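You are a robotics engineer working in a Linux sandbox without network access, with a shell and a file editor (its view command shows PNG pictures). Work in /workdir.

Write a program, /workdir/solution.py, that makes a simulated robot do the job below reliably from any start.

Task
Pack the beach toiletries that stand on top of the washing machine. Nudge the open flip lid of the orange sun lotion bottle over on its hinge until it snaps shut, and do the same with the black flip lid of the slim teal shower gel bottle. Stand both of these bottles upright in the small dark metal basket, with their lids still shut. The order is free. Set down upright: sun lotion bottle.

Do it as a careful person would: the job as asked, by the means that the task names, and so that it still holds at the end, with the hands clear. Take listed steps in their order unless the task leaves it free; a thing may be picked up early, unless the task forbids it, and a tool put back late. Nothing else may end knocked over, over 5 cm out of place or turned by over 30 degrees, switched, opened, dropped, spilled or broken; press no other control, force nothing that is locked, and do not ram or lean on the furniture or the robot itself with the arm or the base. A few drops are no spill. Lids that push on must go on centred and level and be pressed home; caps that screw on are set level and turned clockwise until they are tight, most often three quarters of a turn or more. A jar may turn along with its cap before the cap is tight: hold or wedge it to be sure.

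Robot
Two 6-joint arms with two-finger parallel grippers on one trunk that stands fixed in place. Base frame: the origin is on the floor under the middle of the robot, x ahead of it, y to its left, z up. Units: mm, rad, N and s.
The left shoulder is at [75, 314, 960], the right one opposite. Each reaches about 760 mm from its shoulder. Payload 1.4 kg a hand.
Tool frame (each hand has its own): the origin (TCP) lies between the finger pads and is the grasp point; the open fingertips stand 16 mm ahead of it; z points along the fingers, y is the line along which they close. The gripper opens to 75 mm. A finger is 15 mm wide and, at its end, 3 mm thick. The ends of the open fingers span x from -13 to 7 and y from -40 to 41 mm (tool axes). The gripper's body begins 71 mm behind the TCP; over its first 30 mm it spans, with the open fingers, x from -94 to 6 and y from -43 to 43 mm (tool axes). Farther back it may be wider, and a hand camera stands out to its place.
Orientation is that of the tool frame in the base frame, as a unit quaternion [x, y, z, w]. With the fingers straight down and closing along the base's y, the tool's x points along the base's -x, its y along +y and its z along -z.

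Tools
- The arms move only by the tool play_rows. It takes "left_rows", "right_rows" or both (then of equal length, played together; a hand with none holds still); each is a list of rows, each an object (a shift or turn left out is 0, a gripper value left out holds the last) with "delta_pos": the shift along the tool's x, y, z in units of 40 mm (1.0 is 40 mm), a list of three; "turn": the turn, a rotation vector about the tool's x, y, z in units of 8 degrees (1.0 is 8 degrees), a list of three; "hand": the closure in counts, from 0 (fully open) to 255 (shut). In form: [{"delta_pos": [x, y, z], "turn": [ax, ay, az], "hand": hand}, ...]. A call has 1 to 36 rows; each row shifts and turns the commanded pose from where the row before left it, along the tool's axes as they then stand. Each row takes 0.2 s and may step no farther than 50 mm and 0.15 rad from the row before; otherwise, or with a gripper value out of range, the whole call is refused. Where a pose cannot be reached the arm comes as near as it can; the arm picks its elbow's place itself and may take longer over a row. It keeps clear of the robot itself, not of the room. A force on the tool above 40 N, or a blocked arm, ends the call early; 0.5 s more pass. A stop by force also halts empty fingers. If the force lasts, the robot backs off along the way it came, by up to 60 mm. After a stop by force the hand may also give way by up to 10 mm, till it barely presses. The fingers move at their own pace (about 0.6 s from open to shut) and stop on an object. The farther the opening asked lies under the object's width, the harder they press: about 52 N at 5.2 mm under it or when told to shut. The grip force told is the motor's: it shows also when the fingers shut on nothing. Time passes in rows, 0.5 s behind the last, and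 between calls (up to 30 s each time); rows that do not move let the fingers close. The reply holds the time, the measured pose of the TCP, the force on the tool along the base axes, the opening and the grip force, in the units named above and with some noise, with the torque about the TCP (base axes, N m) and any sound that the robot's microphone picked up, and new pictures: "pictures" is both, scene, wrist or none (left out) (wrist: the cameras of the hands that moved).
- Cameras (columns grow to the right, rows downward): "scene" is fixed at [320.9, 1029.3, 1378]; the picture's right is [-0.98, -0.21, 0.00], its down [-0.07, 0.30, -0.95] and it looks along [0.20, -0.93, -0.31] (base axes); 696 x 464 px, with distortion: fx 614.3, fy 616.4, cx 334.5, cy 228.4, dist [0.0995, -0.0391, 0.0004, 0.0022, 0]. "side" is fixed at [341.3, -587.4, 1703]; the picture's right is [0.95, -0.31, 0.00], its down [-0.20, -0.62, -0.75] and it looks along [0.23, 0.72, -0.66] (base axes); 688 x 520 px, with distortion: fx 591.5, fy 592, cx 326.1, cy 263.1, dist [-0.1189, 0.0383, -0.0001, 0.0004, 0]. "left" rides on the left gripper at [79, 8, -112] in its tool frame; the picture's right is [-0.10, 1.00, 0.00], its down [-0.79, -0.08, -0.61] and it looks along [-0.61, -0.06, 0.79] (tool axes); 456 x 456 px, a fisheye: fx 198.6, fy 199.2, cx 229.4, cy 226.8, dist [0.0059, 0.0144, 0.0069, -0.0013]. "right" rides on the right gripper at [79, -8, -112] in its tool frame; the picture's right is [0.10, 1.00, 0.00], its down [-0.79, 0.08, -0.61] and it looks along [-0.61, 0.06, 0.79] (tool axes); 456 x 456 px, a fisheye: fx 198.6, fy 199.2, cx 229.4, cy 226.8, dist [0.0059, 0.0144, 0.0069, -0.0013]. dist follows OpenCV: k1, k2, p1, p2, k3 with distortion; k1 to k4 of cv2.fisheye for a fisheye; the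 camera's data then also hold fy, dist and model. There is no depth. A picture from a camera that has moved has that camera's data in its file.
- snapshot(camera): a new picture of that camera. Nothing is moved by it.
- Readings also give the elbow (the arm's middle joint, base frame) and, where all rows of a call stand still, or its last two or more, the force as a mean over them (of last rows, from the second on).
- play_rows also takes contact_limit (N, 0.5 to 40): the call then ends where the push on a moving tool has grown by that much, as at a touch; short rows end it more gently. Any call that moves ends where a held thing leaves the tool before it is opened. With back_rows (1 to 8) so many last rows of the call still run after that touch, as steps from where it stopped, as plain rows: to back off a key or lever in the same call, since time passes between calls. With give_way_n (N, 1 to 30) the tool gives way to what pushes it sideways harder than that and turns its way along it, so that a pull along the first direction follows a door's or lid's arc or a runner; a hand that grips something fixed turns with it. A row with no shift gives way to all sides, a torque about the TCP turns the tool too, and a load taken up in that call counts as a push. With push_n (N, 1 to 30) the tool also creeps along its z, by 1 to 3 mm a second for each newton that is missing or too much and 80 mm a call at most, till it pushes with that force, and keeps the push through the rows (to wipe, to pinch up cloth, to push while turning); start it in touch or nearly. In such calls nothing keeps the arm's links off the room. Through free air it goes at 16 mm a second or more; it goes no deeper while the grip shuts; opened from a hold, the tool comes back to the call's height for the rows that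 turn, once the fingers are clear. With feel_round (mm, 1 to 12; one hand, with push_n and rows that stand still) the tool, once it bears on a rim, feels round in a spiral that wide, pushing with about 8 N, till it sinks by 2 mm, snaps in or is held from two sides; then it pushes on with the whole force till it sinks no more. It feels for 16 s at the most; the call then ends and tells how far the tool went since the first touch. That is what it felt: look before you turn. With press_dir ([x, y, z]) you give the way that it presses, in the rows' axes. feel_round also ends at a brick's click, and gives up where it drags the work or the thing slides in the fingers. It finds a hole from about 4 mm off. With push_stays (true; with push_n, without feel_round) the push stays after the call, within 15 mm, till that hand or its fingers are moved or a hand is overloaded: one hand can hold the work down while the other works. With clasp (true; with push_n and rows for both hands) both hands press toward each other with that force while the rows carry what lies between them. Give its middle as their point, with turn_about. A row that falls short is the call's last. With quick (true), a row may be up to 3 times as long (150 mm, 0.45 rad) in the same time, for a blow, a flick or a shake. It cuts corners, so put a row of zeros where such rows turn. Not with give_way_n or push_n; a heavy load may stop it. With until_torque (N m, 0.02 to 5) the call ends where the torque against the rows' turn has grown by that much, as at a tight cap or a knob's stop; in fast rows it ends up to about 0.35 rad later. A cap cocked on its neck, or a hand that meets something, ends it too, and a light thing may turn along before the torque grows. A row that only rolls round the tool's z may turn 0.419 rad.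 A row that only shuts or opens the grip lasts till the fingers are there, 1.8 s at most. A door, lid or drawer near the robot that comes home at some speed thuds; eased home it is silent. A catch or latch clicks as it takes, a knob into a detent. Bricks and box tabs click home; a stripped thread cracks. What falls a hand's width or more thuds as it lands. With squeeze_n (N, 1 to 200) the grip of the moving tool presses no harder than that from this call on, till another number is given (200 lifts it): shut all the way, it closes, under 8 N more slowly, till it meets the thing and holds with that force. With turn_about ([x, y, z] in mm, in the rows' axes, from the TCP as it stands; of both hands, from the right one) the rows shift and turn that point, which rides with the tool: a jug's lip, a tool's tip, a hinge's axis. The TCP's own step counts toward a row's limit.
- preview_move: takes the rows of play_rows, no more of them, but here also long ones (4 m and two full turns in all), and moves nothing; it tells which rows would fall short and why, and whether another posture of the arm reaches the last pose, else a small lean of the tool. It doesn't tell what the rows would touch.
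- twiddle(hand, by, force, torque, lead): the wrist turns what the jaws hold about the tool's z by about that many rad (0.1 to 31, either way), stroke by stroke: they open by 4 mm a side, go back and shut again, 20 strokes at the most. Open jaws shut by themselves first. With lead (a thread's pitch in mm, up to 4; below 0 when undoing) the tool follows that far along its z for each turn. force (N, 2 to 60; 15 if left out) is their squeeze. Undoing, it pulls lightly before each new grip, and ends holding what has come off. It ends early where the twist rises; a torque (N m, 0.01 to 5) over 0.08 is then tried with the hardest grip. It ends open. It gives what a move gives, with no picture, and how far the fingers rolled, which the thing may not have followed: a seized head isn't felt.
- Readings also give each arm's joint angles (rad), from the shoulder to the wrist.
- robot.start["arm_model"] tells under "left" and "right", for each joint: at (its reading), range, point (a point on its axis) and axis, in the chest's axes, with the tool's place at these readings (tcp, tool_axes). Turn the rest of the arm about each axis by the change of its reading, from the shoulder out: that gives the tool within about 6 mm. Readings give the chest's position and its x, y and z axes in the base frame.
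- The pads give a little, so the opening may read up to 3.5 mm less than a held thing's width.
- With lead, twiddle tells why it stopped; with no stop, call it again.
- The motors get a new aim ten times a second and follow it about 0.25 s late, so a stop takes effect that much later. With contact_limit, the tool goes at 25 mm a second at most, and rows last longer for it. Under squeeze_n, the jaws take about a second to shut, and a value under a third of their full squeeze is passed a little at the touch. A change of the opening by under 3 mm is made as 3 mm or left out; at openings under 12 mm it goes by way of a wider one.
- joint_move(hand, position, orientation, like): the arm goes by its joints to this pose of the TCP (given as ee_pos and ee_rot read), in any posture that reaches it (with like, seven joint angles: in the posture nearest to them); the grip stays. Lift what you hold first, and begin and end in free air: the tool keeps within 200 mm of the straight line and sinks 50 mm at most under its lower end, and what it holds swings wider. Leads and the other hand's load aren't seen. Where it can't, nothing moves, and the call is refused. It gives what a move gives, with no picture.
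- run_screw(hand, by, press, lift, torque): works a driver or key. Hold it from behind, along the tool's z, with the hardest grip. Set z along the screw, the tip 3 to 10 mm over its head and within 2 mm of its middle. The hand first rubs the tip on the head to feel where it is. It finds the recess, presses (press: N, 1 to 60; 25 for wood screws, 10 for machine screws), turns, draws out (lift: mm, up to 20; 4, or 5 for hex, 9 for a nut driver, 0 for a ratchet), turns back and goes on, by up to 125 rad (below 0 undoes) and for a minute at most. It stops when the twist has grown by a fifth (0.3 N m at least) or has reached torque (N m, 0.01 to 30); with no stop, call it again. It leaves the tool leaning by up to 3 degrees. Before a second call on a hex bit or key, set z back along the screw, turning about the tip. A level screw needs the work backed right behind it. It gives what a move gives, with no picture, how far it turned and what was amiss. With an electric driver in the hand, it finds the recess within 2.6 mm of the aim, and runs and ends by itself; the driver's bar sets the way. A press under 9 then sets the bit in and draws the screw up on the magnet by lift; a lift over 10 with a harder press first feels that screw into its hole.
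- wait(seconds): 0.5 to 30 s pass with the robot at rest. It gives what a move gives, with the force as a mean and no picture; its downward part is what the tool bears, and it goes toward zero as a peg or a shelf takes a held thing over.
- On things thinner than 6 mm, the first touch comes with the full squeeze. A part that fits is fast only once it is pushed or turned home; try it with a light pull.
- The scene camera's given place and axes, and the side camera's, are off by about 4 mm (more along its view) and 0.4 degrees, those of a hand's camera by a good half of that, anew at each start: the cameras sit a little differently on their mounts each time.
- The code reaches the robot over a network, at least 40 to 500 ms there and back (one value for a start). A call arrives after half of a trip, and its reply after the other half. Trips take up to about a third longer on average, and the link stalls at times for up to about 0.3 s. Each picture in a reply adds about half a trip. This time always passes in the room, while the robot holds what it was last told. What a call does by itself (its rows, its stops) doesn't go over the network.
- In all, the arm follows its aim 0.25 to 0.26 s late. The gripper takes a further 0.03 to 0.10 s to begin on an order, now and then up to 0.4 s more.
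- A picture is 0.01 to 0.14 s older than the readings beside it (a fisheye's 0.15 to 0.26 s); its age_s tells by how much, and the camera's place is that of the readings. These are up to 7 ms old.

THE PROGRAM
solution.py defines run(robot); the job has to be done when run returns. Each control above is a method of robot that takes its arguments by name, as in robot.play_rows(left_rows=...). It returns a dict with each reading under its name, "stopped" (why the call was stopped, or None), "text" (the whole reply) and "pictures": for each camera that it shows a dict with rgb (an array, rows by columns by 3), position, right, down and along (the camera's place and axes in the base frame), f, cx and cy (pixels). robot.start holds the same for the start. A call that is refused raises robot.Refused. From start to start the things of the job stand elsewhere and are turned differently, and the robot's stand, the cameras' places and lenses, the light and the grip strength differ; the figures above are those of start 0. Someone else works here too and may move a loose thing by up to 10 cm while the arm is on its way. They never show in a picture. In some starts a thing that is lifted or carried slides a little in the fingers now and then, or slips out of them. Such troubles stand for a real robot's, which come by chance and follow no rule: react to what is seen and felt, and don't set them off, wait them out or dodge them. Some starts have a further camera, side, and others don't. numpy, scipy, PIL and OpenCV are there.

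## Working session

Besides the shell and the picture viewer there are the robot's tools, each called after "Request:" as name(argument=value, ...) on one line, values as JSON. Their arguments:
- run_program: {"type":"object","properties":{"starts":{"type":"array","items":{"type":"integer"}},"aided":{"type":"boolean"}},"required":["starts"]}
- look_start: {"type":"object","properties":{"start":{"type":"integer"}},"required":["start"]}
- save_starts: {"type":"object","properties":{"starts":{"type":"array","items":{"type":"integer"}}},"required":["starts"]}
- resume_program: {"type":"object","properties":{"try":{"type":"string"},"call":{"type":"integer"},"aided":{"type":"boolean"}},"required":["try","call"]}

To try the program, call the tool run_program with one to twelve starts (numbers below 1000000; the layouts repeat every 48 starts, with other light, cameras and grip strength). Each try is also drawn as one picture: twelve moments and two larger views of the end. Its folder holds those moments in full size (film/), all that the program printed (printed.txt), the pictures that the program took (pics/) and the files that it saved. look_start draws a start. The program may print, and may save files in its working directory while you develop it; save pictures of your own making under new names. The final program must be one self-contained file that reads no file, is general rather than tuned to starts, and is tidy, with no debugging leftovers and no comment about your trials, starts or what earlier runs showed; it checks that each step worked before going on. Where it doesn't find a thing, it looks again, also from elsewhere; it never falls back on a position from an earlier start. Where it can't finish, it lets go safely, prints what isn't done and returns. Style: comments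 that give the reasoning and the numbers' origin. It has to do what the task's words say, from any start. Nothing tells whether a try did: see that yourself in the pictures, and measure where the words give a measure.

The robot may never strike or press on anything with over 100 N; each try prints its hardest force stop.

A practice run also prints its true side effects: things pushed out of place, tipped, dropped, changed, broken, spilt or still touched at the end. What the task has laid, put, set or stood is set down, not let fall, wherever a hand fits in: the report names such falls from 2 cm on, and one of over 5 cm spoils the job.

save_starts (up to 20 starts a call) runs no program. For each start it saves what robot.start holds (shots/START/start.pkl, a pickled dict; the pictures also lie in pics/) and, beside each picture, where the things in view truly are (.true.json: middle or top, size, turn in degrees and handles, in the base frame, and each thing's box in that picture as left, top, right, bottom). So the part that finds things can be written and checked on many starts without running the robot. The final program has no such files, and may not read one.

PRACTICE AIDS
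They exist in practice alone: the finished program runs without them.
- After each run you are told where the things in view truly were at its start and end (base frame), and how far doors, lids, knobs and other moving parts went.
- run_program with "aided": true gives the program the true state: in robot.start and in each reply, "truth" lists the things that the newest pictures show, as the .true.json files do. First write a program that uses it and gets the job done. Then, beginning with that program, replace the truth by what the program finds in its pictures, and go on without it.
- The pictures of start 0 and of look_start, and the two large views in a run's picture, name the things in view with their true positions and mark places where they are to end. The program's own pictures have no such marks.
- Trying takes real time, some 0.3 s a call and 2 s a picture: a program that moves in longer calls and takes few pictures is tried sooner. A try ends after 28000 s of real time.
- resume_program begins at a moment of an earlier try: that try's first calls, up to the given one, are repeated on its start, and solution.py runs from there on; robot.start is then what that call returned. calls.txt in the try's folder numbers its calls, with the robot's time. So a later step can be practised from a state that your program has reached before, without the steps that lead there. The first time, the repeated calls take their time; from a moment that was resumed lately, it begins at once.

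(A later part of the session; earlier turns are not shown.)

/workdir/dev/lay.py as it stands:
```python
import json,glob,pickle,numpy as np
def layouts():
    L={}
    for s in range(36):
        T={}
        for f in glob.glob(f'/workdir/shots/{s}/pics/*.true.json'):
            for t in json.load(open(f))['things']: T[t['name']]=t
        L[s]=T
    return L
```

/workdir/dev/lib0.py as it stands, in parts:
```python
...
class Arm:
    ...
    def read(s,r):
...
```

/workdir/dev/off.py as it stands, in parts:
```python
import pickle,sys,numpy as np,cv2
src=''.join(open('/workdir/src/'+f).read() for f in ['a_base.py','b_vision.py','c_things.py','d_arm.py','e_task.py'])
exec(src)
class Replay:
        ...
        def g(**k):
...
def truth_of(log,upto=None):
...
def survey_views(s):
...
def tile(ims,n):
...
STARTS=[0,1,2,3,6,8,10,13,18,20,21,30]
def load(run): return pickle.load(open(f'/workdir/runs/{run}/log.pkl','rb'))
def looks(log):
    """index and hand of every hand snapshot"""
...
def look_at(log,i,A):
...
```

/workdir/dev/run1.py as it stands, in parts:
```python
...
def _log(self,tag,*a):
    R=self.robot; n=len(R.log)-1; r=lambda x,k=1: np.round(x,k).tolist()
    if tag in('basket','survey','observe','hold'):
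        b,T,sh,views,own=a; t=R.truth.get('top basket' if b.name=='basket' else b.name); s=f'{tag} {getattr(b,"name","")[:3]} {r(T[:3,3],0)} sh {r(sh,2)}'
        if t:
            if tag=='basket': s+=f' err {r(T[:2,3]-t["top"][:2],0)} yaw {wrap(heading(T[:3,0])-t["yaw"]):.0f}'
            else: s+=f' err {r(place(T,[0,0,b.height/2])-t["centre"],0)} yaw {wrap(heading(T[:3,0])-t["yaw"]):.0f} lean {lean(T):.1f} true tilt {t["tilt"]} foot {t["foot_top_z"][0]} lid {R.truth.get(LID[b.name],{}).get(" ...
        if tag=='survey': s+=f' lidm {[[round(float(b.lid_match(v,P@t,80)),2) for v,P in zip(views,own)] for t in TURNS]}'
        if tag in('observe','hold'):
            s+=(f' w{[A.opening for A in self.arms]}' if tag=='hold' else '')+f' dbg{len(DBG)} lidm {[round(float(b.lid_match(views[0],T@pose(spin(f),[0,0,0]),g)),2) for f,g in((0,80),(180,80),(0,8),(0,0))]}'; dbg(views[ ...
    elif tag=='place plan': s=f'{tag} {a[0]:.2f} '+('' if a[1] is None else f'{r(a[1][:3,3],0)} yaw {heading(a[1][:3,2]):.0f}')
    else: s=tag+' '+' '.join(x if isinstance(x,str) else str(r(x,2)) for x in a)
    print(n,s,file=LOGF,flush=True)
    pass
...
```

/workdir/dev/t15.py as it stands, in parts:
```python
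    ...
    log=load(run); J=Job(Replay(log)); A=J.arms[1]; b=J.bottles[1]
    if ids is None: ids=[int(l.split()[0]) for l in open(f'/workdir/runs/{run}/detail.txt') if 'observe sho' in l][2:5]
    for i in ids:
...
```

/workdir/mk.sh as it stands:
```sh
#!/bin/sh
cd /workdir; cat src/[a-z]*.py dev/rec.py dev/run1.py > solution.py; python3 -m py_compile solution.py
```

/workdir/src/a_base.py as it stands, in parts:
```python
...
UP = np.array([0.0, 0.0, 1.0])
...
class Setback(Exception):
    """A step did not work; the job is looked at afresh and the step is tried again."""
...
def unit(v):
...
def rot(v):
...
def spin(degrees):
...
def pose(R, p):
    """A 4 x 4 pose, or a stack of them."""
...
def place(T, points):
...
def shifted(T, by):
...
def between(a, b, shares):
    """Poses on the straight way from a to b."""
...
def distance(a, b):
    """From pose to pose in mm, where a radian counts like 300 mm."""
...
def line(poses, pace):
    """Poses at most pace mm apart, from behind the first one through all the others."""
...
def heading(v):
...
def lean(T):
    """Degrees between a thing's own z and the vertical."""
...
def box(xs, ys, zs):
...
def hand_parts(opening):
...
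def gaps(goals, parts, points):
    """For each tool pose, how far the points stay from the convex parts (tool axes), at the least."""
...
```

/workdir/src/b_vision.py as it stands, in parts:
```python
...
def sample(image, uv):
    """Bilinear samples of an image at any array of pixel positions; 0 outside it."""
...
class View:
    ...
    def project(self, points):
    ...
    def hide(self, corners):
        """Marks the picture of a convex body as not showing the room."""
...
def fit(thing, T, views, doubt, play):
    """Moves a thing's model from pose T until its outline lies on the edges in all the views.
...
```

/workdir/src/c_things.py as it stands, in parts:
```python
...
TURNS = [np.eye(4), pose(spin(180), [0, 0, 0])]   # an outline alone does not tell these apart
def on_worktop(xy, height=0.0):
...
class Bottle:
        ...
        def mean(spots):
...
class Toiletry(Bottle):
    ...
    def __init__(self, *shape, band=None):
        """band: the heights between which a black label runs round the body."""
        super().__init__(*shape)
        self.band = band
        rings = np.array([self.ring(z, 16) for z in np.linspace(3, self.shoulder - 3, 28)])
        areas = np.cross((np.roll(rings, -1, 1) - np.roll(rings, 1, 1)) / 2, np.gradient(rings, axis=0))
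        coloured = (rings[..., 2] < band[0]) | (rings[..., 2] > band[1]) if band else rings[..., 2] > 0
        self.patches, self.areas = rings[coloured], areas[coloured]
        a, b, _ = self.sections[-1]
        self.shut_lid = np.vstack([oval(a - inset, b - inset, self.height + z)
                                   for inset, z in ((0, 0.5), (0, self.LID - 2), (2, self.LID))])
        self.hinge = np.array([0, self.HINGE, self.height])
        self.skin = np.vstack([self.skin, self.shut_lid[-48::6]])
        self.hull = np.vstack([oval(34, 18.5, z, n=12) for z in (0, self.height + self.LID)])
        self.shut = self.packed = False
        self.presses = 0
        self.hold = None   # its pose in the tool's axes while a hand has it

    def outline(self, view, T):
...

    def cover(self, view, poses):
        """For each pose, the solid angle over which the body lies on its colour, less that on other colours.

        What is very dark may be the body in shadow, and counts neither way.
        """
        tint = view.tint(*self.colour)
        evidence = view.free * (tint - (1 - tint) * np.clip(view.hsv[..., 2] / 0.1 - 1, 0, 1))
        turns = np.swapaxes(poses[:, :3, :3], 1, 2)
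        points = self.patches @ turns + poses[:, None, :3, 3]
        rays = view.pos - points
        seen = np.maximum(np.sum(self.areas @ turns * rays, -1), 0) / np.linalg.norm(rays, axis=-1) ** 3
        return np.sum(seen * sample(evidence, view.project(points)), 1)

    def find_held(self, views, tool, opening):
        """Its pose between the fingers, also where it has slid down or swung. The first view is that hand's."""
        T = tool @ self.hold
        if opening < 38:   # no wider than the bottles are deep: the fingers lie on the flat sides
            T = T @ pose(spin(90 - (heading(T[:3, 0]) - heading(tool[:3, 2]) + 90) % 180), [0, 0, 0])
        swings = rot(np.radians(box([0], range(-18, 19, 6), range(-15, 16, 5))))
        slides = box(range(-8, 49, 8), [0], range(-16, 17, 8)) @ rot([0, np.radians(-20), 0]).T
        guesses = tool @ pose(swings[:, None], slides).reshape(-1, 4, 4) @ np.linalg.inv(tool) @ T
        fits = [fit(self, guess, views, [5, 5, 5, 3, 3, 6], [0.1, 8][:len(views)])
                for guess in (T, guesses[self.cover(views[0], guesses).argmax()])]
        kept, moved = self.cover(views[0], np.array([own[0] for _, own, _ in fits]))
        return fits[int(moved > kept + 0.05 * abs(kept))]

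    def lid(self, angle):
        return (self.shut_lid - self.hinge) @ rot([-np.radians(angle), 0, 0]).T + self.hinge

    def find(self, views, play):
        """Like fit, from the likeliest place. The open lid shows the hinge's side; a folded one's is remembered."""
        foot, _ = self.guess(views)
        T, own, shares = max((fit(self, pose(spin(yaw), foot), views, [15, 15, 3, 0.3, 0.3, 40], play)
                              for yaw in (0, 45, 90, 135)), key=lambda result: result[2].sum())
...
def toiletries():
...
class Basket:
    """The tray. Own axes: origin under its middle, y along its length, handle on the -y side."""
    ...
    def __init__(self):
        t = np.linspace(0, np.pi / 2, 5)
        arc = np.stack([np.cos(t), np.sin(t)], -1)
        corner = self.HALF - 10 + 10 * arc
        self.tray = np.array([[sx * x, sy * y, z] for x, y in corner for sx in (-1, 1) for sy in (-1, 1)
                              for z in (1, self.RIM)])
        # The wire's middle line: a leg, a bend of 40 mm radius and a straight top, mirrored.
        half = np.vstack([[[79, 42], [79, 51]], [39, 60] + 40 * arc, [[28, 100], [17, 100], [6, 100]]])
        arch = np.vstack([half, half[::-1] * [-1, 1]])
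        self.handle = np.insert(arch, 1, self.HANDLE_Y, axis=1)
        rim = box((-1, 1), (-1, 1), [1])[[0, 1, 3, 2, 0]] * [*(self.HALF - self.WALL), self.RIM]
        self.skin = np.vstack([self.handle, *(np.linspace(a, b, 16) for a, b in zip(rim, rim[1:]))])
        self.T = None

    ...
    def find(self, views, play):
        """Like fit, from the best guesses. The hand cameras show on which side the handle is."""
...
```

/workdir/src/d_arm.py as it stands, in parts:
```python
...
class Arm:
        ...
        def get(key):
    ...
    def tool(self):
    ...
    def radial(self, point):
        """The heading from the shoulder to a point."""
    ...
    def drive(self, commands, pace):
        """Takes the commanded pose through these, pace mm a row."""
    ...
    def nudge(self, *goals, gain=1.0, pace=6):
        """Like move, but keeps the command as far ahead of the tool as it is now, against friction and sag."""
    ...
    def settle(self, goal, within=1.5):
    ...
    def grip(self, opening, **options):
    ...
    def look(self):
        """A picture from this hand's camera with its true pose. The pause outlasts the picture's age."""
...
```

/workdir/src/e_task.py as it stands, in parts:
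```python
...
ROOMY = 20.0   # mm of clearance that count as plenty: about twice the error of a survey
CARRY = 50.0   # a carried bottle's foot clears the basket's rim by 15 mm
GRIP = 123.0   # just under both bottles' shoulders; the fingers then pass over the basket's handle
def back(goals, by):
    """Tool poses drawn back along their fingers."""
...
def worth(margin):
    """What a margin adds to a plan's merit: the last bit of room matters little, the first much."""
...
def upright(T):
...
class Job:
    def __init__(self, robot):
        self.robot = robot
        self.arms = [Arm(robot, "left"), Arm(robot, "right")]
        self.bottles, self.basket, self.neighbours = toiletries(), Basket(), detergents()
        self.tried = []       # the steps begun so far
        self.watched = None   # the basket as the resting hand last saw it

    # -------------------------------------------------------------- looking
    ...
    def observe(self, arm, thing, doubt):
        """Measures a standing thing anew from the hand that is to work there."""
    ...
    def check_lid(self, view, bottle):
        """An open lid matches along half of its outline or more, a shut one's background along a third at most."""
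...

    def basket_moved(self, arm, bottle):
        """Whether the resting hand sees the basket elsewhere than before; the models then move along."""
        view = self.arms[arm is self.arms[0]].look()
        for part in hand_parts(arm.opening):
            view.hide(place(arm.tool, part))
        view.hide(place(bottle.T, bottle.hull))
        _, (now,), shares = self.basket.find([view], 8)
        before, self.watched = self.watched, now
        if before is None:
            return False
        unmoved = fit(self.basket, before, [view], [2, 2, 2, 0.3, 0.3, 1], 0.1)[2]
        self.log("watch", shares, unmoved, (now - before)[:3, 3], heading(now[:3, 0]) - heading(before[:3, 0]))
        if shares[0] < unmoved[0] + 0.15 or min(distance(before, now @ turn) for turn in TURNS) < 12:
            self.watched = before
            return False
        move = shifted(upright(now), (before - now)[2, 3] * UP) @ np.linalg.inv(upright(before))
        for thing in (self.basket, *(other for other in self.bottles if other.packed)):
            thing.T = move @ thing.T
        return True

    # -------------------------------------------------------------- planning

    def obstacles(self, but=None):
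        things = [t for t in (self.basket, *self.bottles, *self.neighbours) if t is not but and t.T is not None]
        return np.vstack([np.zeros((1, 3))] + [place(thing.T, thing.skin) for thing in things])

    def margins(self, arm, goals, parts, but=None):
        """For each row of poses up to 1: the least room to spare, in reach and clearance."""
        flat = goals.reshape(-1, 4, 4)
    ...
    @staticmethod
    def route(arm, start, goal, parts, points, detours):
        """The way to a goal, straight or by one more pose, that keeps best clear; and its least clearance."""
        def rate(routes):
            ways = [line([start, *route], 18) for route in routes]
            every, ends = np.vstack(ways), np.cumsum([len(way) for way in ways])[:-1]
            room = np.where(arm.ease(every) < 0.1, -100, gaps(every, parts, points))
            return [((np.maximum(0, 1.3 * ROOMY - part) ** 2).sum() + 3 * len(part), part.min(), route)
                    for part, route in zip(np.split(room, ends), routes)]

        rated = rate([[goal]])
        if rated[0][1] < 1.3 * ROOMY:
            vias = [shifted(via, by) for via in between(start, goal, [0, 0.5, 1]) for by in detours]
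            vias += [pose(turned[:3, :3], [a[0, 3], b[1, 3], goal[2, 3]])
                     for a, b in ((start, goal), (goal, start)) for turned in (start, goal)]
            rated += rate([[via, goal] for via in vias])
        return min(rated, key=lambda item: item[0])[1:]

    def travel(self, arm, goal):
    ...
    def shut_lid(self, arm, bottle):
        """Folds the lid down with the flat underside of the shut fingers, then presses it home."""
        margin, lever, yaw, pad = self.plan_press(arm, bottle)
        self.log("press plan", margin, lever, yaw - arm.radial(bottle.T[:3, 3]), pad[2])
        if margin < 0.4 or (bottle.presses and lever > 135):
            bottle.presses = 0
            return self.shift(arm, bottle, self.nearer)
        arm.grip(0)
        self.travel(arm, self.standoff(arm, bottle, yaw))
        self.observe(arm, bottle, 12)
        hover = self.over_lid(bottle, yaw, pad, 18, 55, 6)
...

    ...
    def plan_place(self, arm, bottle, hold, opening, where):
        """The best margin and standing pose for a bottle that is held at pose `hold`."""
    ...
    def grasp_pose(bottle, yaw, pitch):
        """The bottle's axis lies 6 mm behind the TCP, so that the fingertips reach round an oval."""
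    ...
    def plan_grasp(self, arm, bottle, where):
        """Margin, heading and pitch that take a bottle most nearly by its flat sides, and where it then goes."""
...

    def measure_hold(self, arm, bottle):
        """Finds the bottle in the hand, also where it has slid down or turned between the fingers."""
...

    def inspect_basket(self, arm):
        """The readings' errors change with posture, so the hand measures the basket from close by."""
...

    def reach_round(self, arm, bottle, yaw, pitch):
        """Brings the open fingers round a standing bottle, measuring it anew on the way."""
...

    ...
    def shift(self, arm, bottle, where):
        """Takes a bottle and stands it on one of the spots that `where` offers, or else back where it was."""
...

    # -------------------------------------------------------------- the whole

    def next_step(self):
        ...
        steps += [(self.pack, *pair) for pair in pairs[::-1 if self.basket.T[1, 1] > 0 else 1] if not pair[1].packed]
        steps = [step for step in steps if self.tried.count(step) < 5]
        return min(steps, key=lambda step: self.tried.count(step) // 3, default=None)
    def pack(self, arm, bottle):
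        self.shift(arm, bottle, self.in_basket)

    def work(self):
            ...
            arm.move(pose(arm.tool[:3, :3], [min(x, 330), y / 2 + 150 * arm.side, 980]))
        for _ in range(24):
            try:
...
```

View /workdir/dev/m1.png

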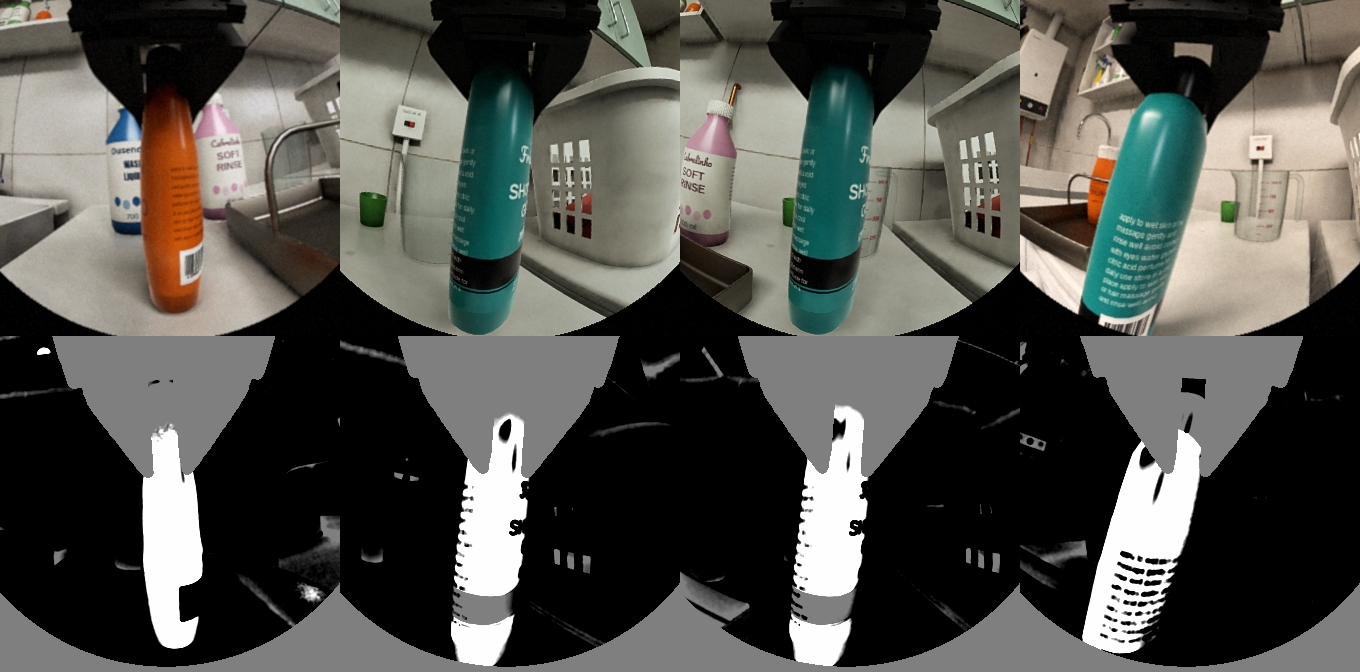

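```bash
cd /workdir; python3 - <<'E'
p='src/c_things.py'; s=open(p).read()
a=s.index("    def cover(self, view, poses):"); b=s.index("    def lid(self, angle):")
s=s[:a]+'''    def cover(self, view, poses):
        """For each pose, the solid angle over which the body lies on its colour, less that on other colours.

        Print and highlights are filled in. What is very dark may be the body in shadow, and counts neither way.
        """
        size = 1 + 2 * int(4 * view.f[0] / np.linalg.norm(poses[0, :3, 3] - view.pos) + 0.5)
        tint = cv2.morphologyEx(view.tint(*self.colour), cv2.MORPH_CLOSE, np.ones((size, size), np.uint8))
        evidence = tint - view.free * (1 - tint) * np.clip(view.hsv[..., 2] / 0.1 - 1, 0, 1)
        turns = np.swapaxes(poses[:, :3, :3], 1, 2)
        points = self.patches @ turns + poses[:, None, :3, 3]
        rays = view.pos - points
        seen = np.maximum(np.sum(self.areas @ turns * rays, -1), 0) / np.linalg.norm(rays, axis=-1) ** 3
        return np.sum(seen * sample(evidence, view.project(points)), 1)

    def likeliest(self, views, poses):
        """For each pose, its cover as a share of the best one's, averaged over the views."""
        covers = np.array([self.cover(view, poses) for view in views])
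        return np.mean(covers / np.maximum(covers.max(1, keepdims=True), 0.003), 0)

    def find_held(self, views, tool, opening):
        """Like fit, between the fingers, also where it has slid down or swung. The first view is that hand's."""
        T = tool @ self.hold
        if opening < 38:   # no wider than the bottles are deep: the fingers lie on the flat sides
            T = T @ pose(spin(90 - (heading(T[:3, 0]) - heading(tool[:3, 2]) + 90) % 180), [0, 0, 0])
        swings = rot(np.radians(box([0], range(-18, 19, 6), range(-15, 16, 5))))
        slides = box(range(-8, 49, 8), [0], range(-16, 17, 8)) @ rot([0, np.radians(-20), 0]).T
        guesses = tool @ pose(swings[:, None], slides).reshape(-1, 4, 4) @ np.linalg.inv(tool) @ T
        fits = [fit(self, guess, views, [5, 5, 5, 3, 3, 6], [0.1, 8][:len(views)])
                for guess in (T, guesses[self.likeliest(views, guesses).argmax()])]
        scores = self.likeliest(views, np.array([T for T, _, _ in fits])) + [shares.mean() for _, _, shares in fits]
        return fits[int(scores[1] > scores[0] + 0.05)]

'''+s[b:]
open(p,'w').write(s)
E
cat > dev/t16.py <<'E'
from off import *
import time,copy
def wrap(a,m=360): return (a+m/2)%m-m/2
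for run in sys.argv[1:]:
    log=load(run); J=Job(Replay(log)); L=looks(log)
    lines=[l.split() for l in open(f'/workdir/runs/{run}/detail.txt')]
    out=''; last=None
    for l in lines:
        if l[1] not in('hold','observe'): continue
        i=int(l[0]); k=int(l[2]=='sho'); A=J.arms[k]; B=J.arms[1-k]; b=J.bottles[k]
        if l[1]=='observe': last=i; b.hold=None; bias=np.zeros(3); continue
        if b.hold is None:
            v=look_at(log,last,A); t=truth_of(log,last+1)[b.name]
            T=fit(b,pose(spin(t['yaw']),[*t['centre'][:2],850]),[v],[10,10,10,.3,.3,3],.1)[0]; b.hold=np.linalg.inv(A.tool)@T; out+=f'\n{b.name[:3]}'
        views=[look_at(log,i,A)]
        if (i+2,B.name) in L:
            w=look_at(log,i+2,B)
            for part in hand_parts(A.opening): w.hide(place(A.tool,part))
            w.pos=w.pos+bias
            views.append(w)
        t0=time.time(); T,own,sh=b.find_held(views,A.tool,A.opening); b.hold=np.linalg.inv(A.tool)@T
        tr=truth_of(log,i+1); t=tr[b.name]; e=(place(T,[0,0,b.height/2])-t['centre']).round().astype(int)
        out+=f' [{i} z{e[2]} l{lean(T):.0f}/{t["tilt"]} g{np.linalg.inv(b.hold)[2,3]:.0f} s{sh[0]*100:.0f}'
        if len(views)>1:
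            bias=bias+(T-own[1])[:3,3]
            w.hide(place(own[1],b.hull)); _,(K,),ks=J.basket.find([w],8)
            rel=place(own[1],[0,0,b.height/2])-K[:3,3]-(np.array(t['centre'])-[*tr['top basket']['top'][:2],850])
            out+=f'/{sh[1]*100:.0f} r%d,%d,%d'%tuple(rel.round())
        out+=']'
    print(run,out,round(time.time()-t0,1))
E
python3 dev/t16.py 022_start0 022_start3 022_start4 021_start3
```

```text
022_start0 
sun [113 z8 l2/2 g123 s62] [121 z10 l1/1 g123 s66] [124 z6 l1/0 g125 s65/81 r-11,-11,7] [129 z8 l1/1 g124 s73/78 r-15,-22,13] [134 z8 l1/0 g124 s71/66 r-29,-46,14] [139 z9 l1/1 g123 s59/48 r-25,-40,11] [144 z8 l1/1 g124 s61/75 r-6,-5,4] [158 z8 l1/1 g123 s58]
sho [201 z-7 l1/1 g122 s45] [207 z-5 l1/0 g122 s57] [212 z-5 l0/0 g122 s46/79 r-2,-5,3] [217 z-5 l1/0 g122 s44/76 r-1,-5,2] [222 z-5 l2/1 g122 s53/84 r0,-5,2] [229 z-5 l1/1 g122 s44/77 r-2,-4,3] [234 z-5 l1/1 g122 s45/77 r0,-5,3] [239 z-5 l1/1 g122 s48/80 r0,-5,1] [244 z-4 l2/1 g122 s43/67 r1,-4,2] [249 z-3 l1/0 g122 s44/73 r0,-3,2] [263 z-4 l2/0 g122 s56] 0.2
022_start3 
sun [105 z0 l3/3 g122 s58] [111 z0 l1/1 g122 s67] [114 z1 l1/1 g122 s64/44 r-11,-10,9] [119 z2 l1/1 g122 s60/70 r-9,-8,9] [124 z1 l1/1 g123 s63/83 r-4,-4,7] [129 z2 l1/2 g123 s60/77 r-4,-3,5] [134 z3 l1/1 g123 s66/90 r-2,-1,4] [139 z3 l2/2 g123 s66/66 r-1,2,3] [144 z4 l1/1 g122 s67/72 r2,2,3] [149 z5 l1/1 g122 s66/88 r1,4,3] [154 z5 l1/1 g121 s62/88 r2,3,2] [159 z6 l0/1 g121 s65/75 r3,3,2] [164 z5 l1/1 g121 s67/81 r3,3,2] [169 z6 l0/1 g121 s62/76 r3,2,1] [174 z7 l1/0 g121 s66/68 r1,0,1] [182 z7 l0/1 g121 s68/83 r1,1,0] [199 z6 l1/2 g120 s57]
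sho [247 z2 l0/0 g123 s49]
sho [289 z3 l2/0 g124 s50] [294 z38 l14/10 g120 s34] 0.2
022_start4 
sun [122 z2 l3/3 g122 s57] [130 z3 l1/0 g121 s54] [133 z2 l1/1 g121 s58/75 r-8,-9,7] [138 z3 l1/2 g122 s58/72 r-4,-4,4] [143 z4 l1/2 g122 s47/61 r-4,-6,4] [148 z4 l1/2 g121 s57/66 r-2,-3,1] [153 z4 l1/0 g122 s45/55 r-3,-3,2] [171 z4 l2/4 g121 s40]
sho [217 z-1 l0/0 g127 s52] [222 z0 l1/0 g126 s57] [225 z-1 l1/1 g127 s60/63 r-3,-1,5] [232 z-1 l1/0 g127 s54/65 r0,-4,3] [237 z-1 l1/0 g127 s54/63 r3,-7,1] [245 z-1 l1/0 g128 s53/75 r3,-8,2] [252 z-2 l1/1 g127 s50/68 r2,-8,2] [261 z-2 l1/1 g127 s50/63 r3,-8,1] [266 z-2 l1/0 g127 s51/73 r3,-7,2] [271 z-2 l1/1 g127 s55/66 r2,-7,2] [276 z-2 l1/1 g128 s60/50 r3,-8,2] [281 z-1 l1/0 g127 s59/56 r3,-8,2] [286 z0 l0/0 g126 s50/62 r4,-9,2] [291 z0 l0/0 g126 s49/52 r3,-9,1] [296 z1 l0/0 g126 s54/44 r4,-8,0] [316 z-1 l1/0 g127 s48] 0.2
021_start3 
sun [101 z0 l3/3 g123 s62] [111 z2 l3/4 g152 s71] [125 z13 l5/5 g149 s65]
sho [171 z2 l0/0 g121 s50] [176 z3 l1/1 g121 s49] [182 z6 l1/0 g121 s56] 0.2
```

```bash
cd /workdir; cat > dev/t18.py <<'E'
from off import *
import os
if not os.path.exists('/workdir/dev/sv.pkl'):
    D=[]
    for s in STARTS:
        arms,views,T=survey_views(s); D.append((views,T))
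    pickle.dump(D,open('/workdir/dev/sv.pkl','wb'))
D=pickle.load(open('/workdir/dev/sv.pkl','rb'))
print(D[0][1].get('wire basket'),D[0][1]['top basket'])
def test(thing,name):
    E=[];S=[]
    for views,T in D:
        t=T[name]; T0=pose(spin(t['yaw']),[*(t.get('top') or t['centre'])[:2],850]); e=[];s=[]
        for v in views[:2]:
            P=T0
            for _ in range(2): P,_,sh=fit(thing,P,[v],[12,12,12,.3,.3,2],.1)
            ray=unit(T0[:3,3]+[0,0,20 if name[0]=='t' else 80]-v.pos); e.append((P-T0)[:3,3]@ray); s.append(sh[0])
        E.append(e);S.append(s)
    return np.array(E),np.array(S)
for b in toiletries():
    E,S=test(b,b.name); print(b.name,np.median(E,0).round(1),S.mean(0).round(2),E.round().astype(int).T.tolist())
def make(dt,db,r,top=35,bot=1):
    K=Basket(); t=np.linspace(0,np.pi/2,5); arc=np.stack([np.cos(t),np.sin(t)],-1)
    K.tray=np.array([[sx*x,sy*y,z] for d,z in((db,bot),(dt,top)) for x,y in K.HALF-d-r+r*arc for sx in(-1,1) for sy in(-1,1)]); return K
for a in((0,0,10),(1,1,10),(0,2,10),(0,4,10),(0,0,15),(1,1,6),(0,0,10,33),(1,1,10,34),(0,0,10,35,3)):
    E,S=test(make(*a),'top basket'); print(a,np.median(E,0).round(1),S.mean(0).round(3),E.round().astype(int).T.tolist() if a==(0,0,10) else '')
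E
python3 dev/t18.py
```

```text
{'name': 'wire basket', 'centre': [673.0, 124.0, 902.0], 'size': [163.0, 200.0, 103.0], 'yaw': -166.0, 'tilt': 0, 'foot_top_z': [850.0, 953.0]} {'name': 'top basket', 'top': [673.0, 124.0, 854.0], 'size': [154.0, 194.0], 'yaw': -166.0}
sun lotion bottle [ 3.8 13.7] [0.74 0.74] [[4, -3, 16, 3, 0, 24, 1, 18, 1, 24, 3, 7], [12, 6, 17, 16, 27, 15, 10, 12, 1, 15, 20, 4]]
shower gel bottle [9.5 8.9] [0.66 0.67] [[3, 13, 15, 3, 0, 10, 4, 17, 8, 14, 17, 9], [10, -1, 11, 5, 19, 6, 9, 8, 13, 8, 14, 7]]
(0, 0, 10) [10.3 16.5] [0.814 0.855] [[4, 10, 13, 10, 4, 27, 6, 24, 10, 22, 9, 18], [19, 6, 15, 19, 16, 10, 17, 17, 18, 12, 17, 10]]
(1, 1, 10) [ 5.6 11.9] [0.802 0.846] 
(0, 2, 10) [ 4.6 11. ] [0.805 0.854] 
(0, 4, 10) [-0.   4.2] [0.787 0.855] 
(0, 0, 15) [10.3 17.2] [0.753 0.811] 
(1, 1, 6) [ 6.6 12.1] [0.82  0.869] 
(0, 0, 10, 33) [ 5.6 10.3] [0.836 0.88 ] 
(1, 1, 10, 34) [3.  8.3] [0.807 0.865] 
(0, 0, 10, 35, 3) [ 6.9 11.4] [0.834 0.885] 
```

```bash
cd /workdir; sed -i '/^for b in toiletries/,+1d; /^for a in((0,0,10)/,$d; /^print(D\[0\]/d' dev/t18.py; cat >> dev/t18.py <<'E'
close=[]
for run in('021_start2','021_start3','021_start4','021_start5','021_start7','022_start0','022_start4'):
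    log=load(run); J=Job(Replay(log))
    for l in open(f'/workdir/runs/{run}/detail.txt'):
        if ' basket bas' in l and l.split(' sh ')[1].split(']')[0].count(',')==0:
            i=int(l.split()[0]); A=J.arms[log[i][1]['camera']=='right']; close.append((look_at(log,i,A),truth_of(log,i+1)['top basket']))
for a in((0,0,10),(0,0,7,33,3),(0,0,7,34,2),(0,0,5,34,2),(0,0,7,35,3),(0,1.5,7,34,2),(.5,.5,7,33,2),(0,0,7,32,1),(0,0,7,33,1),(-1,0,7,32,3)):
    K=make(*a); E,S=test(K,'top basket'); R=[]
    for v,t in close:
        T0=P=pose(spin(t['yaw']),[*t['top'][:2],850])
        for _ in range(2): P,_,sh=fit(K,P,[v],[12,12,12,.3,.3,2],.1)
        R.append([*(P-T0)[:3,3],100*sh[0]])
    print(a,np.median(E,0).round(1),S.mean(0).round(3),np.mean(R,0).round(1))
E
python3 dev/t18.py
```

```text
(0, 0, 10) [10.3 16.5] [0.814 0.855] [ 7.1 -0.9 -5.3 67.8]
(0, 0, 7, 33, 3) [4.2 7.1] [0.813 0.874] [ 4.3 -0.7 -2.5 70.9]
(0, 0, 7, 34, 2) [ 7.5 12.6] [0.828 0.889] [ 5.7 -0.8 -3.9 72.1]
(0, 0, 5, 34, 2) [ 8.  13.2] [0.813 0.878] [ 6.  -0.8 -4.2 69.9]
(0, 0, 7, 35, 3) [ 8.  13.1] [0.835 0.888] [ 5.6 -0.8 -4.9 72.1]
(0, 1.5, 7, 34, 2) [4.4 7. ] [0.807 0.885] [ 3.5 -0.7 -3.  72.1]
(0.5, 0.5, 7, 33, 2) [3.2 6.5] [0.836 0.884] [ 3.9 -0.9 -1.9 70.7]
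(0, 0, 7, 32, 1) [5.  8.8] [0.827 0.885] [ 5.1 -0.7 -1.8 70.5]
(0, 0, 7, 33, 1) [ 6.9 12.1] [0.831 0.883] [ 5.7 -0.8 -2.9 72.5]
(-1, 0, 7, 32, 3) [4. 6.] [0.787 0.857] [ 4.3 -0.5 -2.4 68.8]
```

```bash
cd /workdir; cat > dev/t19.py <<'E'
from off import *
from lay import layouts
import glob
L=layouts(); names=set()
for s in L: names|=set(L[s])
print(names)
for s in range(36):
    T=L[s]; d=np.array(T['washing machine program dial']['pivot'][:2])
    f=lambda n,k='centre': '%4d,%4d'%tuple(np.array(T[n][k][:2])-d)
    print(s,d.astype(int),'or',f('sun lotion bottle'),'te',f('shower gel bottle'),'bk',f('top basket','top'),end=' | ' if s%2==0 else '\n')
# jug: rectify a survey onto the worktop
D=pickle.load(open('/workdir/dev/sv.pkl','rb')); ims=[]
for views,T in D[:4]:
    d=np.array(T['washing machine program dial']['pivot'][:2]) if 'washing machine program dial' in T else 0
    G=np.stack(np.meshgrid(np.arange(420,-40,-1.5),np.arange(340,-480,-1.5),indexing='ij'),-1)
    v=views[3] if len(views)>3 else views[1]
    im=np.uint8(sample(v.colour,v.project(on_worktop(G+d))))[:,:,::-1].copy()
    for x in range(0,401,100): im[int((420-x)/1.5),::4]=(0,0,255)
    for y in range(-400,301,100): im[::4,int((340-y)/1.5)]=(0,0,255)
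    ims.append(im)
cv2.imwrite('dev/m1.png',tile(ims,2))
E
python3 dev/t19.py
```

```text
{'shower gel bottle', 'tumble dryer power button', 'sun lotion bottle', 't-shirt', 'washing machine start button', 'tumble dryer program dial', 'wire basket', 'top basket', 'tumble dryer water tank', 'teal shower gel bottle flip lid', 'washing machine program dial', 'orange sun lotion bottle flip lid', 'washing machine power button', 'washing machine soap drawer', 'laundry liquid bottle', 'laundry liquid bottle cap'}
0 [546  85] or   47, 268 te  121,-267 bk  127,  39 | 1 [496 -15] or   25, 213 te  117,-271 bk  107,  14
2 [496  85] or  186, 263 te   88,-220 bk   96,  11 | 3 [496  85] or   66, 210 te   21,-202 bk   91,  14
4 [496  35] or  103, 140 te  154,-191 bk  100,   0 | 5 [496  35] or  161, 241 te   42,-201 bk  110,  12
6 [496  85] or  172, 150 te  197,-274 bk   94, -38 | 7 [546 -15] or   63, 189 te   76,-239 bk  103, -16
8 [496 -15] or  178, 247 te  204,-146 bk   94,  31 | 9 [496  85] or  134, 252 te  213,-208 bk   99,  39
10 [496  85] or   63, 243 te  100,-167 bk   98,  52 | 11 [496  35] or  104, 203 te  200,-260 bk   96, -32
12 [496 -15] or   79, 219 te  135,-199 bk   89,  56 | 13 [546  35] or  154, 122 te   35,-251 bk  149, -77
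14 [496  35] or   65, 213 te   41,-192 bk   99,  -8 | 15 [496 -15] or   32, 206 te   76,-133 bk   88,  23
16 [496 -15] or   52, 176 te   25,-173 bk  100, -19 | 17 [546 -15] or  177, 250 te   36,-145 bk  114,  55
18 [546  85] or   36, 225 te  176,-198 bk   80,  72 | 19 [496  35] or  132, 166 te   85,-158 bk  113,   6
20 [496 -15] or  240, 259 te   81,-237 bk   96,   1 | 21 [546  35] or  124, 155 te   79,-252 bk   87, -66
22 [496  35] or  184, 216 te  186,-243 bk  108,  59 | 23 [496  35] or  199, 179 te  144,-256 bk   97, -24
24 [546  35] or  151, 260 te  101,-271 bk  105,  35 | 25 [496 -15] or  244, 264 te  175,-246 bk   89, -19
26 [496 -15] or   93, 143 te  164,-245 bk  103, -14 | 27 [496  35] or   68, 168 te   34,-218 bk  122, -46
28 [496  35] or   74, 238 te  191,-223 bk  122, -85 | 29 [496  35] or   30, 201 te  169,-219 bk  101, -16
30 [496 -15] or   64, 256 te  184,-222 bk  103, -46 | 31 [546  35] or  184, 185 te  158,-208 bk   99,  10
32 [546 -15] or  101, 229 te  107,-125 bk  139,  -6 | 33 [496  35] or   46, 157 te   87,-152 bk  118,  19
34 [496 -15] or  242, 261 te   95,-267 bk  115, -68 | 35 [496  35] or  116, 275 te  214,-166 bk  111,  72
```

View /workdir/dev/m1.png

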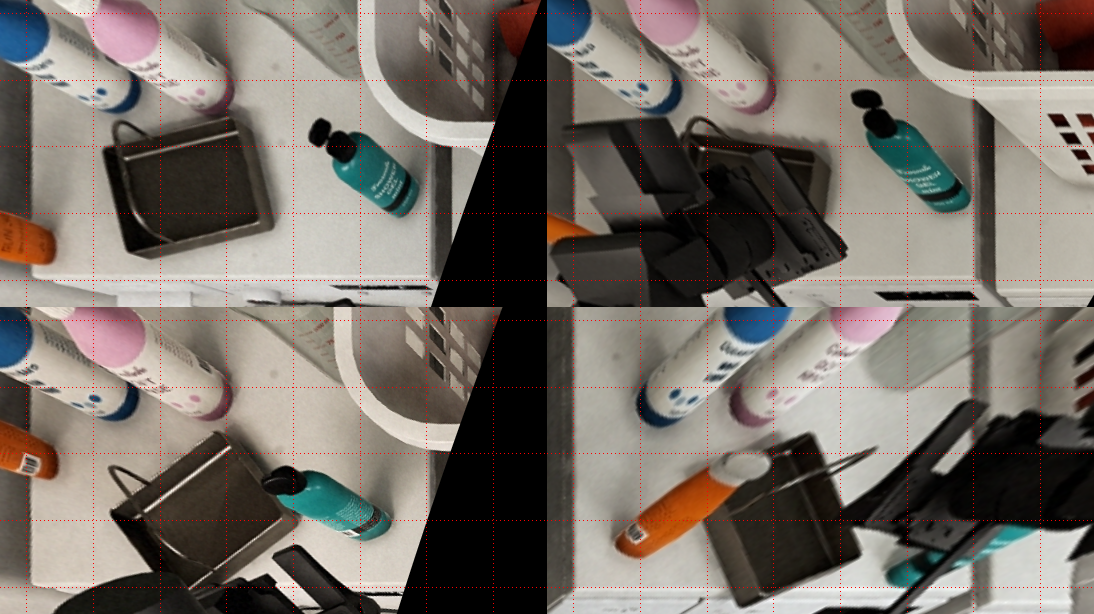

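```bash
cd /workdir; python3 - <<'E'
p='src/c_things.py'; s=open(p).read()
s=s.replace('''        corner = self.HALF - 10 + 10 * arc
        self.tray = np.array([[sx * x, sy * y, z] for x, y in corner for sx in (-1, 1) for sy in (-1, 1)
                              for z in (1, self.RIM)])
''','''        # The outline that pictures show: the corners and the upper and lower edges are rounded.
        self.tray = np.array([[sx * x, sy * y, z] for inset, z in ((1, 2), (0.5, self.RIM - 2))
                              for x, y in self.HALF - inset - 7 + 7 * arc for sx in (-1, 1) for sy in (-1, 1)])
''')
s=s.replace("\n        self.hold = None   # its pose in the tool's axes while a hand has it","")
s=s.replace("def find_held(self, views, tool, opening):","def find_held(self, views, tool, hold, opening):").replace("T = tool @ self.hold","T = tool @ hold").replace("[0.1, 8][:len(views)])","[0.1, 8])").replace('''fit(self, guess, views, [5, 5, 5, 3, 3, 6], [0.1, 8])
                for guess''','''fit(self, guess, views, [5, 5, 5, 3, 3, 6], [0.1, 8])
                for guess''')
open(p,'w').write(s)

p='src/e_task.py'; s=open(p).read()
a=s.index("    def basket_moved(self"); b=s.index("    # -------------------------------------------------------------- planning")
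s=s[:a]+s[b:]
s=s.replace('''        things = [t for t in (self.basket, *self.bottles, *self.neighbours) if t is not but and t.T is not None]
        return np.vstack([np.zeros((1, 3))] + [place(thing.T, thing.skin) for thing in things])
''','''        """Points on all that is known. A clear jug, which has no colour to go by, stands right of the pink bottle."""
        things = [t for t in (self.basket, *self.bottles, *self.neighbours) if t is not but and t.T is not None]
        points = [np.zeros((1, 3))] + [place(thing.T, thing.skin) for thing in things]
        if self.neighbours[1].T is not None:
            points.append(self.neighbours[1].T[:3, 3] + box([5], range(-260, -109, 25), range(30, 151, 30)))
        return np.vstack(points)
''')
s=s.replace("def route(arm, start, goal, parts, points, detours):","def route(arm, start, goal, parts, points, detours, front=0):")
s=s.replace("rated += rate([[via, goal] for via in vias])","rated += rate([[via, goal] for via in vias if via[0, 3] >= front])")
s=s.replace("CARRY = 50.0   # a carried bottle's foot clears the basket's rim by 15 mm","CARRY = 52.0   # a carried bottle's foot clears the basket's rim by 17 mm, and stays under 50 mm over its floor")
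s=s.replace("return self.shift(arm, bottle, self.nearer)","return Transfer(self, arm, bottle, self.nearer).run()")
s=s.replace("        self.watched = None   # the basket as the resting hand last saw it\n","")
a=s.index("    def measure_hold(self"); b=s.index("    def inspect_basket(self")
s=s[:a]+s[b:]
a=s.index("    def reach_round(self"); b=s.index("    # -------------------------------------------------------------- the whole")
s=s[:a]+s[b:]
s=s.replace("self.shift(arm, bottle, self.in_basket)","Transfer(self, arm, bottle, self.in_basket).run()")
s=s.replace("self.tried.count(step) < 5","self.tried.count(step) < 9").replace("for _ in range(24):","for _ in range(40):")
open(p,'w').write(s)

open('src/f_transfer.py','w').write('''

class Transfer:
    """A bottle's way to one of the spots that `where` offers: in one hand, while the other one rests and watches."""

    def __init__(self, job, arm, bottle, where):
        self.job, self.arm, self.bottle, self.where, self.basket = job, arm, bottle, where, job.basket
        self.watcher = job.arms[arm is job.arms[0]]
        self.watched = self.basket.find([self.watcher.look()], 8)[1][0]   # the basket as the watcher sees it
        self.hold = None       # the bottle's pose in the tool's axes
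        self.parallax = None   # how much higher the watcher sees the standing bottle than the hand does
        self.sag = 0.0         # how much the hand's reading of its height has drifted since then
        self.trail = []        # the bottle's poses so far

    def watch(self):
        view = self.watcher.look()
        for part in hand_parts(self.arm.opening):
            view.hide(place(self.arm.tool, part))
        return view

    def basket_moved(self, view):
        """Whether the watcher sees the basket elsewhere than before; the models then move along."""
        view.hide(place(self.bottle.T, self.bottle.hull))
        before, (_, (now,), shares) = self.watched, self.basket.find([view], 8)
        unmoved = fit(self.basket, before, [view], [2, 2, 2, 0.3, 0.3, 1], 0.1)[2]
        self.job.log("watch", shares, unmoved, (now - before)[:3, 3], heading(now[:3, 0]) - heading(before[:3, 0]))
        if shares[0] < unmoved[0] + 0.15 or min(distance(before, now @ turn) for turn in TURNS) < 12:
            return False
        move = shifted(upright(now), (before - now)[2, 3] * UP) @ np.linalg.inv(upright(before))
        for thing in (self.basket, *(other for other in self.job.bottles if other.packed)):
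            thing.T = move @ thing.T
        self.watched = now
        return True

    def measure(self):
        """Finds the bottle in the hand; returns the watcher's picture."""
        arm, views = self.arm, [self.arm.look(), self.watch()]
        T, own, shares = self.bottle.find_held(views, arm.tool, self.hold, arm.opening)
        self.job.log("hold", self.bottle, T, shares, views, own, self.sag)
        if arm.opening < 15:
            self.hold = None
            raise Setback(f"the {self.bottle.name} has slipped out of the hand")
        if shares.max() > 0.25:
            if shares.min() > 0.35:
                self.parallax = (own[1] - T)[2, 3] if self.parallax is None else self.parallax
                self.sag += (np.clip(self.parallax - (own[1] - T)[2, 3], -15, 15) - self.sag) / 2
            self.hold, self.bottle.T = np.linalg.inv(arm.tool) @ T, shifted(T, -self.sag * UP)
        return views[1]

    def check(self):
        """Measures, and gives up a hold that is no longer round the bottle's body."""
        view = self.measure()
        if np.linalg.inv(self.hold)[2, 3] > GRIP + 18 or lean(self.bottle.T) > 15:
            raise Setback(f"the {self.bottle.name} has slid in the fingers")
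        return view

    def hand_for(self, T):
        return shifted(T, self.sag * UP) @ np.linalg.inv(self.hold)

    def reach_round(self, yaw, pitch):
        """Brings the open fingers round the standing bottle, measuring it anew on the way."""
        job, arm, bottle = self.job, self.arm, self.bottle
        arm.grip(75, squeeze_n=200)
        standoff = back(job.grasp_pose(bottle, yaw, pitch), 120)
        job.travel(arm, standoff)
        job.check_lid(job.observe(arm, bottle, 12), bottle)
        try:
            for short in (65, 0):
                goal = back(job.grasp_pose(bottle, yaw, pitch), short)
                arm.nudge(between(arm.tool, goal, 0.5), pace=8)
                arm.nudge(goal, pace=8)
                arm.settle(goal, 2)
                job.observe(arm, bottle, 6)
                arm.settle(back(job.grasp_pose(bottle, yaw, pitch), short), 2)
            if self.basket_moved(self.watch()):
                raise Setback("the basket has been moved")
        except Setback:
            arm.nudge(standoff, pace=8)
            raise

    def inward(self):
        """A place a short step nearer to the basket, and so farther from the worktop's edges, if there is room."""
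        stands = shifted(upright(self.bottle.T), box((0, 12, 24), self.arm.side * np.array([0, -10, -20]), [0]))
        margins = np.minimum(gaps(stands, [self.bottle.hull], self.job.obstacles(self.bottle)) / ROOMY,
                             self.job.margins(self.arm, self.hand_for(stands)[:, None], hand_parts(75), self.bottle))
        return stands[np.argmax(worth(margins) - np.linalg.norm((stands - self.basket.T)[:, :2, 3], axis=1) / 60)]

    def lift(self):
        """Just clear, inward, and up: in short steps, after each of which the hold is checked."""
        arm = self.arm
        self.check()
        self.basket.T[2, 3] = self.bottle.T[2, 3] - self.basket.FLOOR * self.bottle.packed
        stood, inward = upright(self.bottle.T), self.inward()
        checked = arm.tool
        for stand, height in ((stood, 10), (inward, 12), (inward, CARRY)):
            self.trail.append(shifted(stand, 12 * UP))
            for _ in range(14):
                goal = self.hand_for(shifted(stand, height * UP))
                if np.linalg.norm((goal - arm.tool)[:3, 3]) < 4:
                    break
                arm.nudge(goal, gain=min(0.8, 9 / np.linalg.norm((goal - arm.tool)[:3, 3])))
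                if distance(checked, arm.tool) > 6:
                    self.check()
                    checked = arm.tool

    def plan_way(self):
        """Where the bottle is to stand, and its poses on the way to above there."""
        job, arm, bottle, level = self.job, self.arm, self.bottle, self.basket.T[2, 3]
        margin, stand = job.plan_place(arm, bottle, self.hold, min(75, arm.opening + 28), self.where)
        job.log("place plan", margin, None if stand is None else stand @ np.linalg.inv(self.hold))
        if margin < 0.15:
            raise Setback(f"there is no room to set the {bottle.name} down")
        start, goal = (shifted(upright(T), (level + CARRY - T[2, 3]) * UP) @ np.linalg.inv(self.hold)
                       for T in (bottle.T, stand))
        parts = hand_parts(arm.opening) + [place(self.hold, bottle.hull)]
        points = job.obstacles(bottle)
        points = points[points[:, 2] > level + self.basket.RIM + 5]
        front = min(start[0, 3], goal[0, 3], self.basket.T[0, 3] - 50)   # never out over the worktop's edge
        for heights in ([0], [0, 75]):   # low if possible, so that a slip cannot end in a long fall
            room, route = job.route(arm, start, goal, parts, points, box((0, -35, 35), (0, -60, 60), heights), front)
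            if room > 10:
                break
        job.log("carry plan", room, *[g[:3, 3] for g in route])
        if room < 3:
            raise Setback(f"there is no room to carry the {bottle.name}")
        return stand, list(line([start, *route], 16) @ self.hold)

    def carry(self):
        """Brings the bottle over its place, which it returns, with an eye on the hold and on the basket."""
        arm = self.arm
        stand, way = self.plan_way()
        checked, opening = self.bottle.T, arm.opening
        while way:
            step = way.pop(0)
            arm.nudge(self.hand_for(step), pace=8)
            if arm.read[2, 3] < self.hand_for(step)[2, 3] - 6:
                arm.settle(self.hand_for(step), 4)
            self.trail.append(step)
            if not way or np.linalg.norm((step - checked)[:3, 3]) > 28 or distance(step, checked) > 90 \\
                    or abs(arm.opening - opening) > 0.6:
                if self.basket_moved(self.check()):
                    stand, way = self.plan_way()
                checked, opening = step, arm.opening
        arm.settle(self.hand_for(self.trail[-1]), 2)
        return stand

    def lower(self, goal):
        """Goes down over a tool pose, the last part in small steps, until the hand no longer follows."""
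        arm, stalled = self.arm, []
        for _ in range(30):
            z = arm.read[2, 3]
            arm.nudge(pose(goal[:3, :3], [*goal[:2, 3], z - np.clip((z - goal[2, 3]) / 3, 5, 12)]), pace=3)
            stalled = stalled + [arm.command] if z - arm.read[2, 3] < 1.5 else []
            self.job.log("lower", arm.read[2, 3] - goal[2, 3])
            # Above the expected height a standstill may be the joints' friction, which takes more lead to overcome.
            if len(stalled) >= (3 if z < goal[2, 3] + 6 else 6):
                return arm.drive(stalled[:1], 6)

    def set_down(self, stand):
        """Lowers the bottle onto its foot and rights it there; it would topple from 8 degrees on."""
        for _ in range(3):
            self.lower(self.hand_for(stand))
            self.measure()
            if self.bottle.T[2, 3] > stand[2, 3] + 20:
                raise Setback(f"the {self.bottle.name} has come down on something")
            if lean(self.bottle.T) < 3:
                break
            stand = upright(self.bottle.T)
            self.arm.settle(self.hand_for(stand))

    def put_back(self):
        """Retraces the way as far as the first free place, and stands the bottle there."""
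        self.measure()
        self.trail = self.trail or [upright(self.bottle.T)]
        self.arm.settle(shifted(self.arm.tool, max(0, (self.trail[-1] - self.bottle.T)[2, 3]) * UP), 4)
        for step in self.trail[::-1]:
            self.arm.nudge(self.hand_for(step), pace=8)
            stand = shifted(step, (self.basket.T - step)[2, 3] * UP)
            if gaps(stand[None], [self.bottle.hull], self.job.obstacles(self.bottle))[0] > 10:
                break
        self.arm.settle(self.hand_for(step), 3)
        self.measure()
        self.set_down(stand)

    def release(self):
        """Opens as far as the things around allow, and draws back along the fingers."""
        job, arm = self.job, self.arm
        way = np.array([back(arm.tool, short) for short in (0, 15, 30, 50, 75)])
        arm.grip(next((opening for opening in (75, 65) if opening > arm.opening + 20
                       and gaps(way, hand_parts(opening)[:2], job.obstacles(self.bottle)).min() > 10),
                      min(75, arm.opening + 28)), squeeze_n=200)
        for goal in way[1:]:
            arm.nudge(goal, pace=8)

    def run(self):
        job, arm, bottle = self.job, self.arm, self.bottle
        if self.where == job.in_basket:
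            job.inspect_basket(arm)
        margin, yaw, pitch, askew, _ = job.plan_grasp(arm, bottle, self.where)
        job.log("grasp plan", margin, yaw - arm.radial(bottle.T[:3, 3]), pitch, askew)
        if margin < 0.2:
            raise Setback(f"there is no room to move the {bottle.name}")
        self.reach_round(yaw, pitch)
        self.hold = np.linalg.inv(arm.tool) @ bottle.T
        try:
            arm.grip(0, squeeze_n=30)
            job.log("gripped", arm.opening)
            self.lift()
            self.set_down(self.carry())
        except Setback as setback:
            job.log("trouble plan", str(setback))
            if self.hold is not None:
                self.put_back()
            raise
        finally:
            bottle.T = upright(bottle.T)
            self.release()
        job.check_lid(job.observe(arm, bottle, 10), bottle)
''')
p='dev/off.py'; s=open(p).read(); s=s.replace("'e_task.py']","'e_task.py','f_transfer.py']"); open(p,'w').write(s)
p='dev/run1.py'; s=open(p).read()
s=s.replace("b,T,sh,views,own=a;","b,T,sh,views,own=a[:5];").replace("f' w{[A.opening for A in self.arms]}'","f' w{self.arms[b.name[1]==\"h\"].opening} sag {a[5]:.0f} g{(np.linalg.inv(T)@self.arms[b.name[1]==\"h\"].tool)[2,3]:.0f}'")
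open(p,'w').write(s)
E
python3 --version; ./mk.sh; cat > dev/sum.py <<'E'
import sys,glob,re
for d in sorted(glob.glob(f'/workdir/runs/{sys.argv[1]}_*'),key=lambda d:int(d.split('start')[1])):
    L=open(d+'/detail.txt').read().splitlines(); out=[]
    for l in L:
        w=l.split()
        if w[1] in('setback','trouble'): out.append(f'{w[0]} {w[1][0].upper()}:'+' '.join(w[3:])[:60])
        elif w[1]=='**' and 'click' not in l: out.append(w[0]+' '+l[len(w[0])+4:][:70])
        elif w[1:3]==['grasp','plan']: out.append(f'G{w[3]}/a{float(w[6]):.0f}')
        elif w[1:3]==['place','plan']: out.append(f'P{w[3]}')
        elif w[1:3]==['carry','plan']: out.append(f'C{float(w[3]):.0f}')
        elif w[1:3]==['press','plan']: out.append(f'L{w[3]}')
    print(d.split('/')[-1],'; '.join(out))
    H=[l for l in L if ' hold ' in l and 'foot' in l]
    print('    ',' '.join(l.split()[2][1]+str(int(float(l.split('foot ')[1].split()[0]))-850) for l in H).replace(' u',' ').replace(' h',' '))
E
```

```text
Python 3.13.15
```

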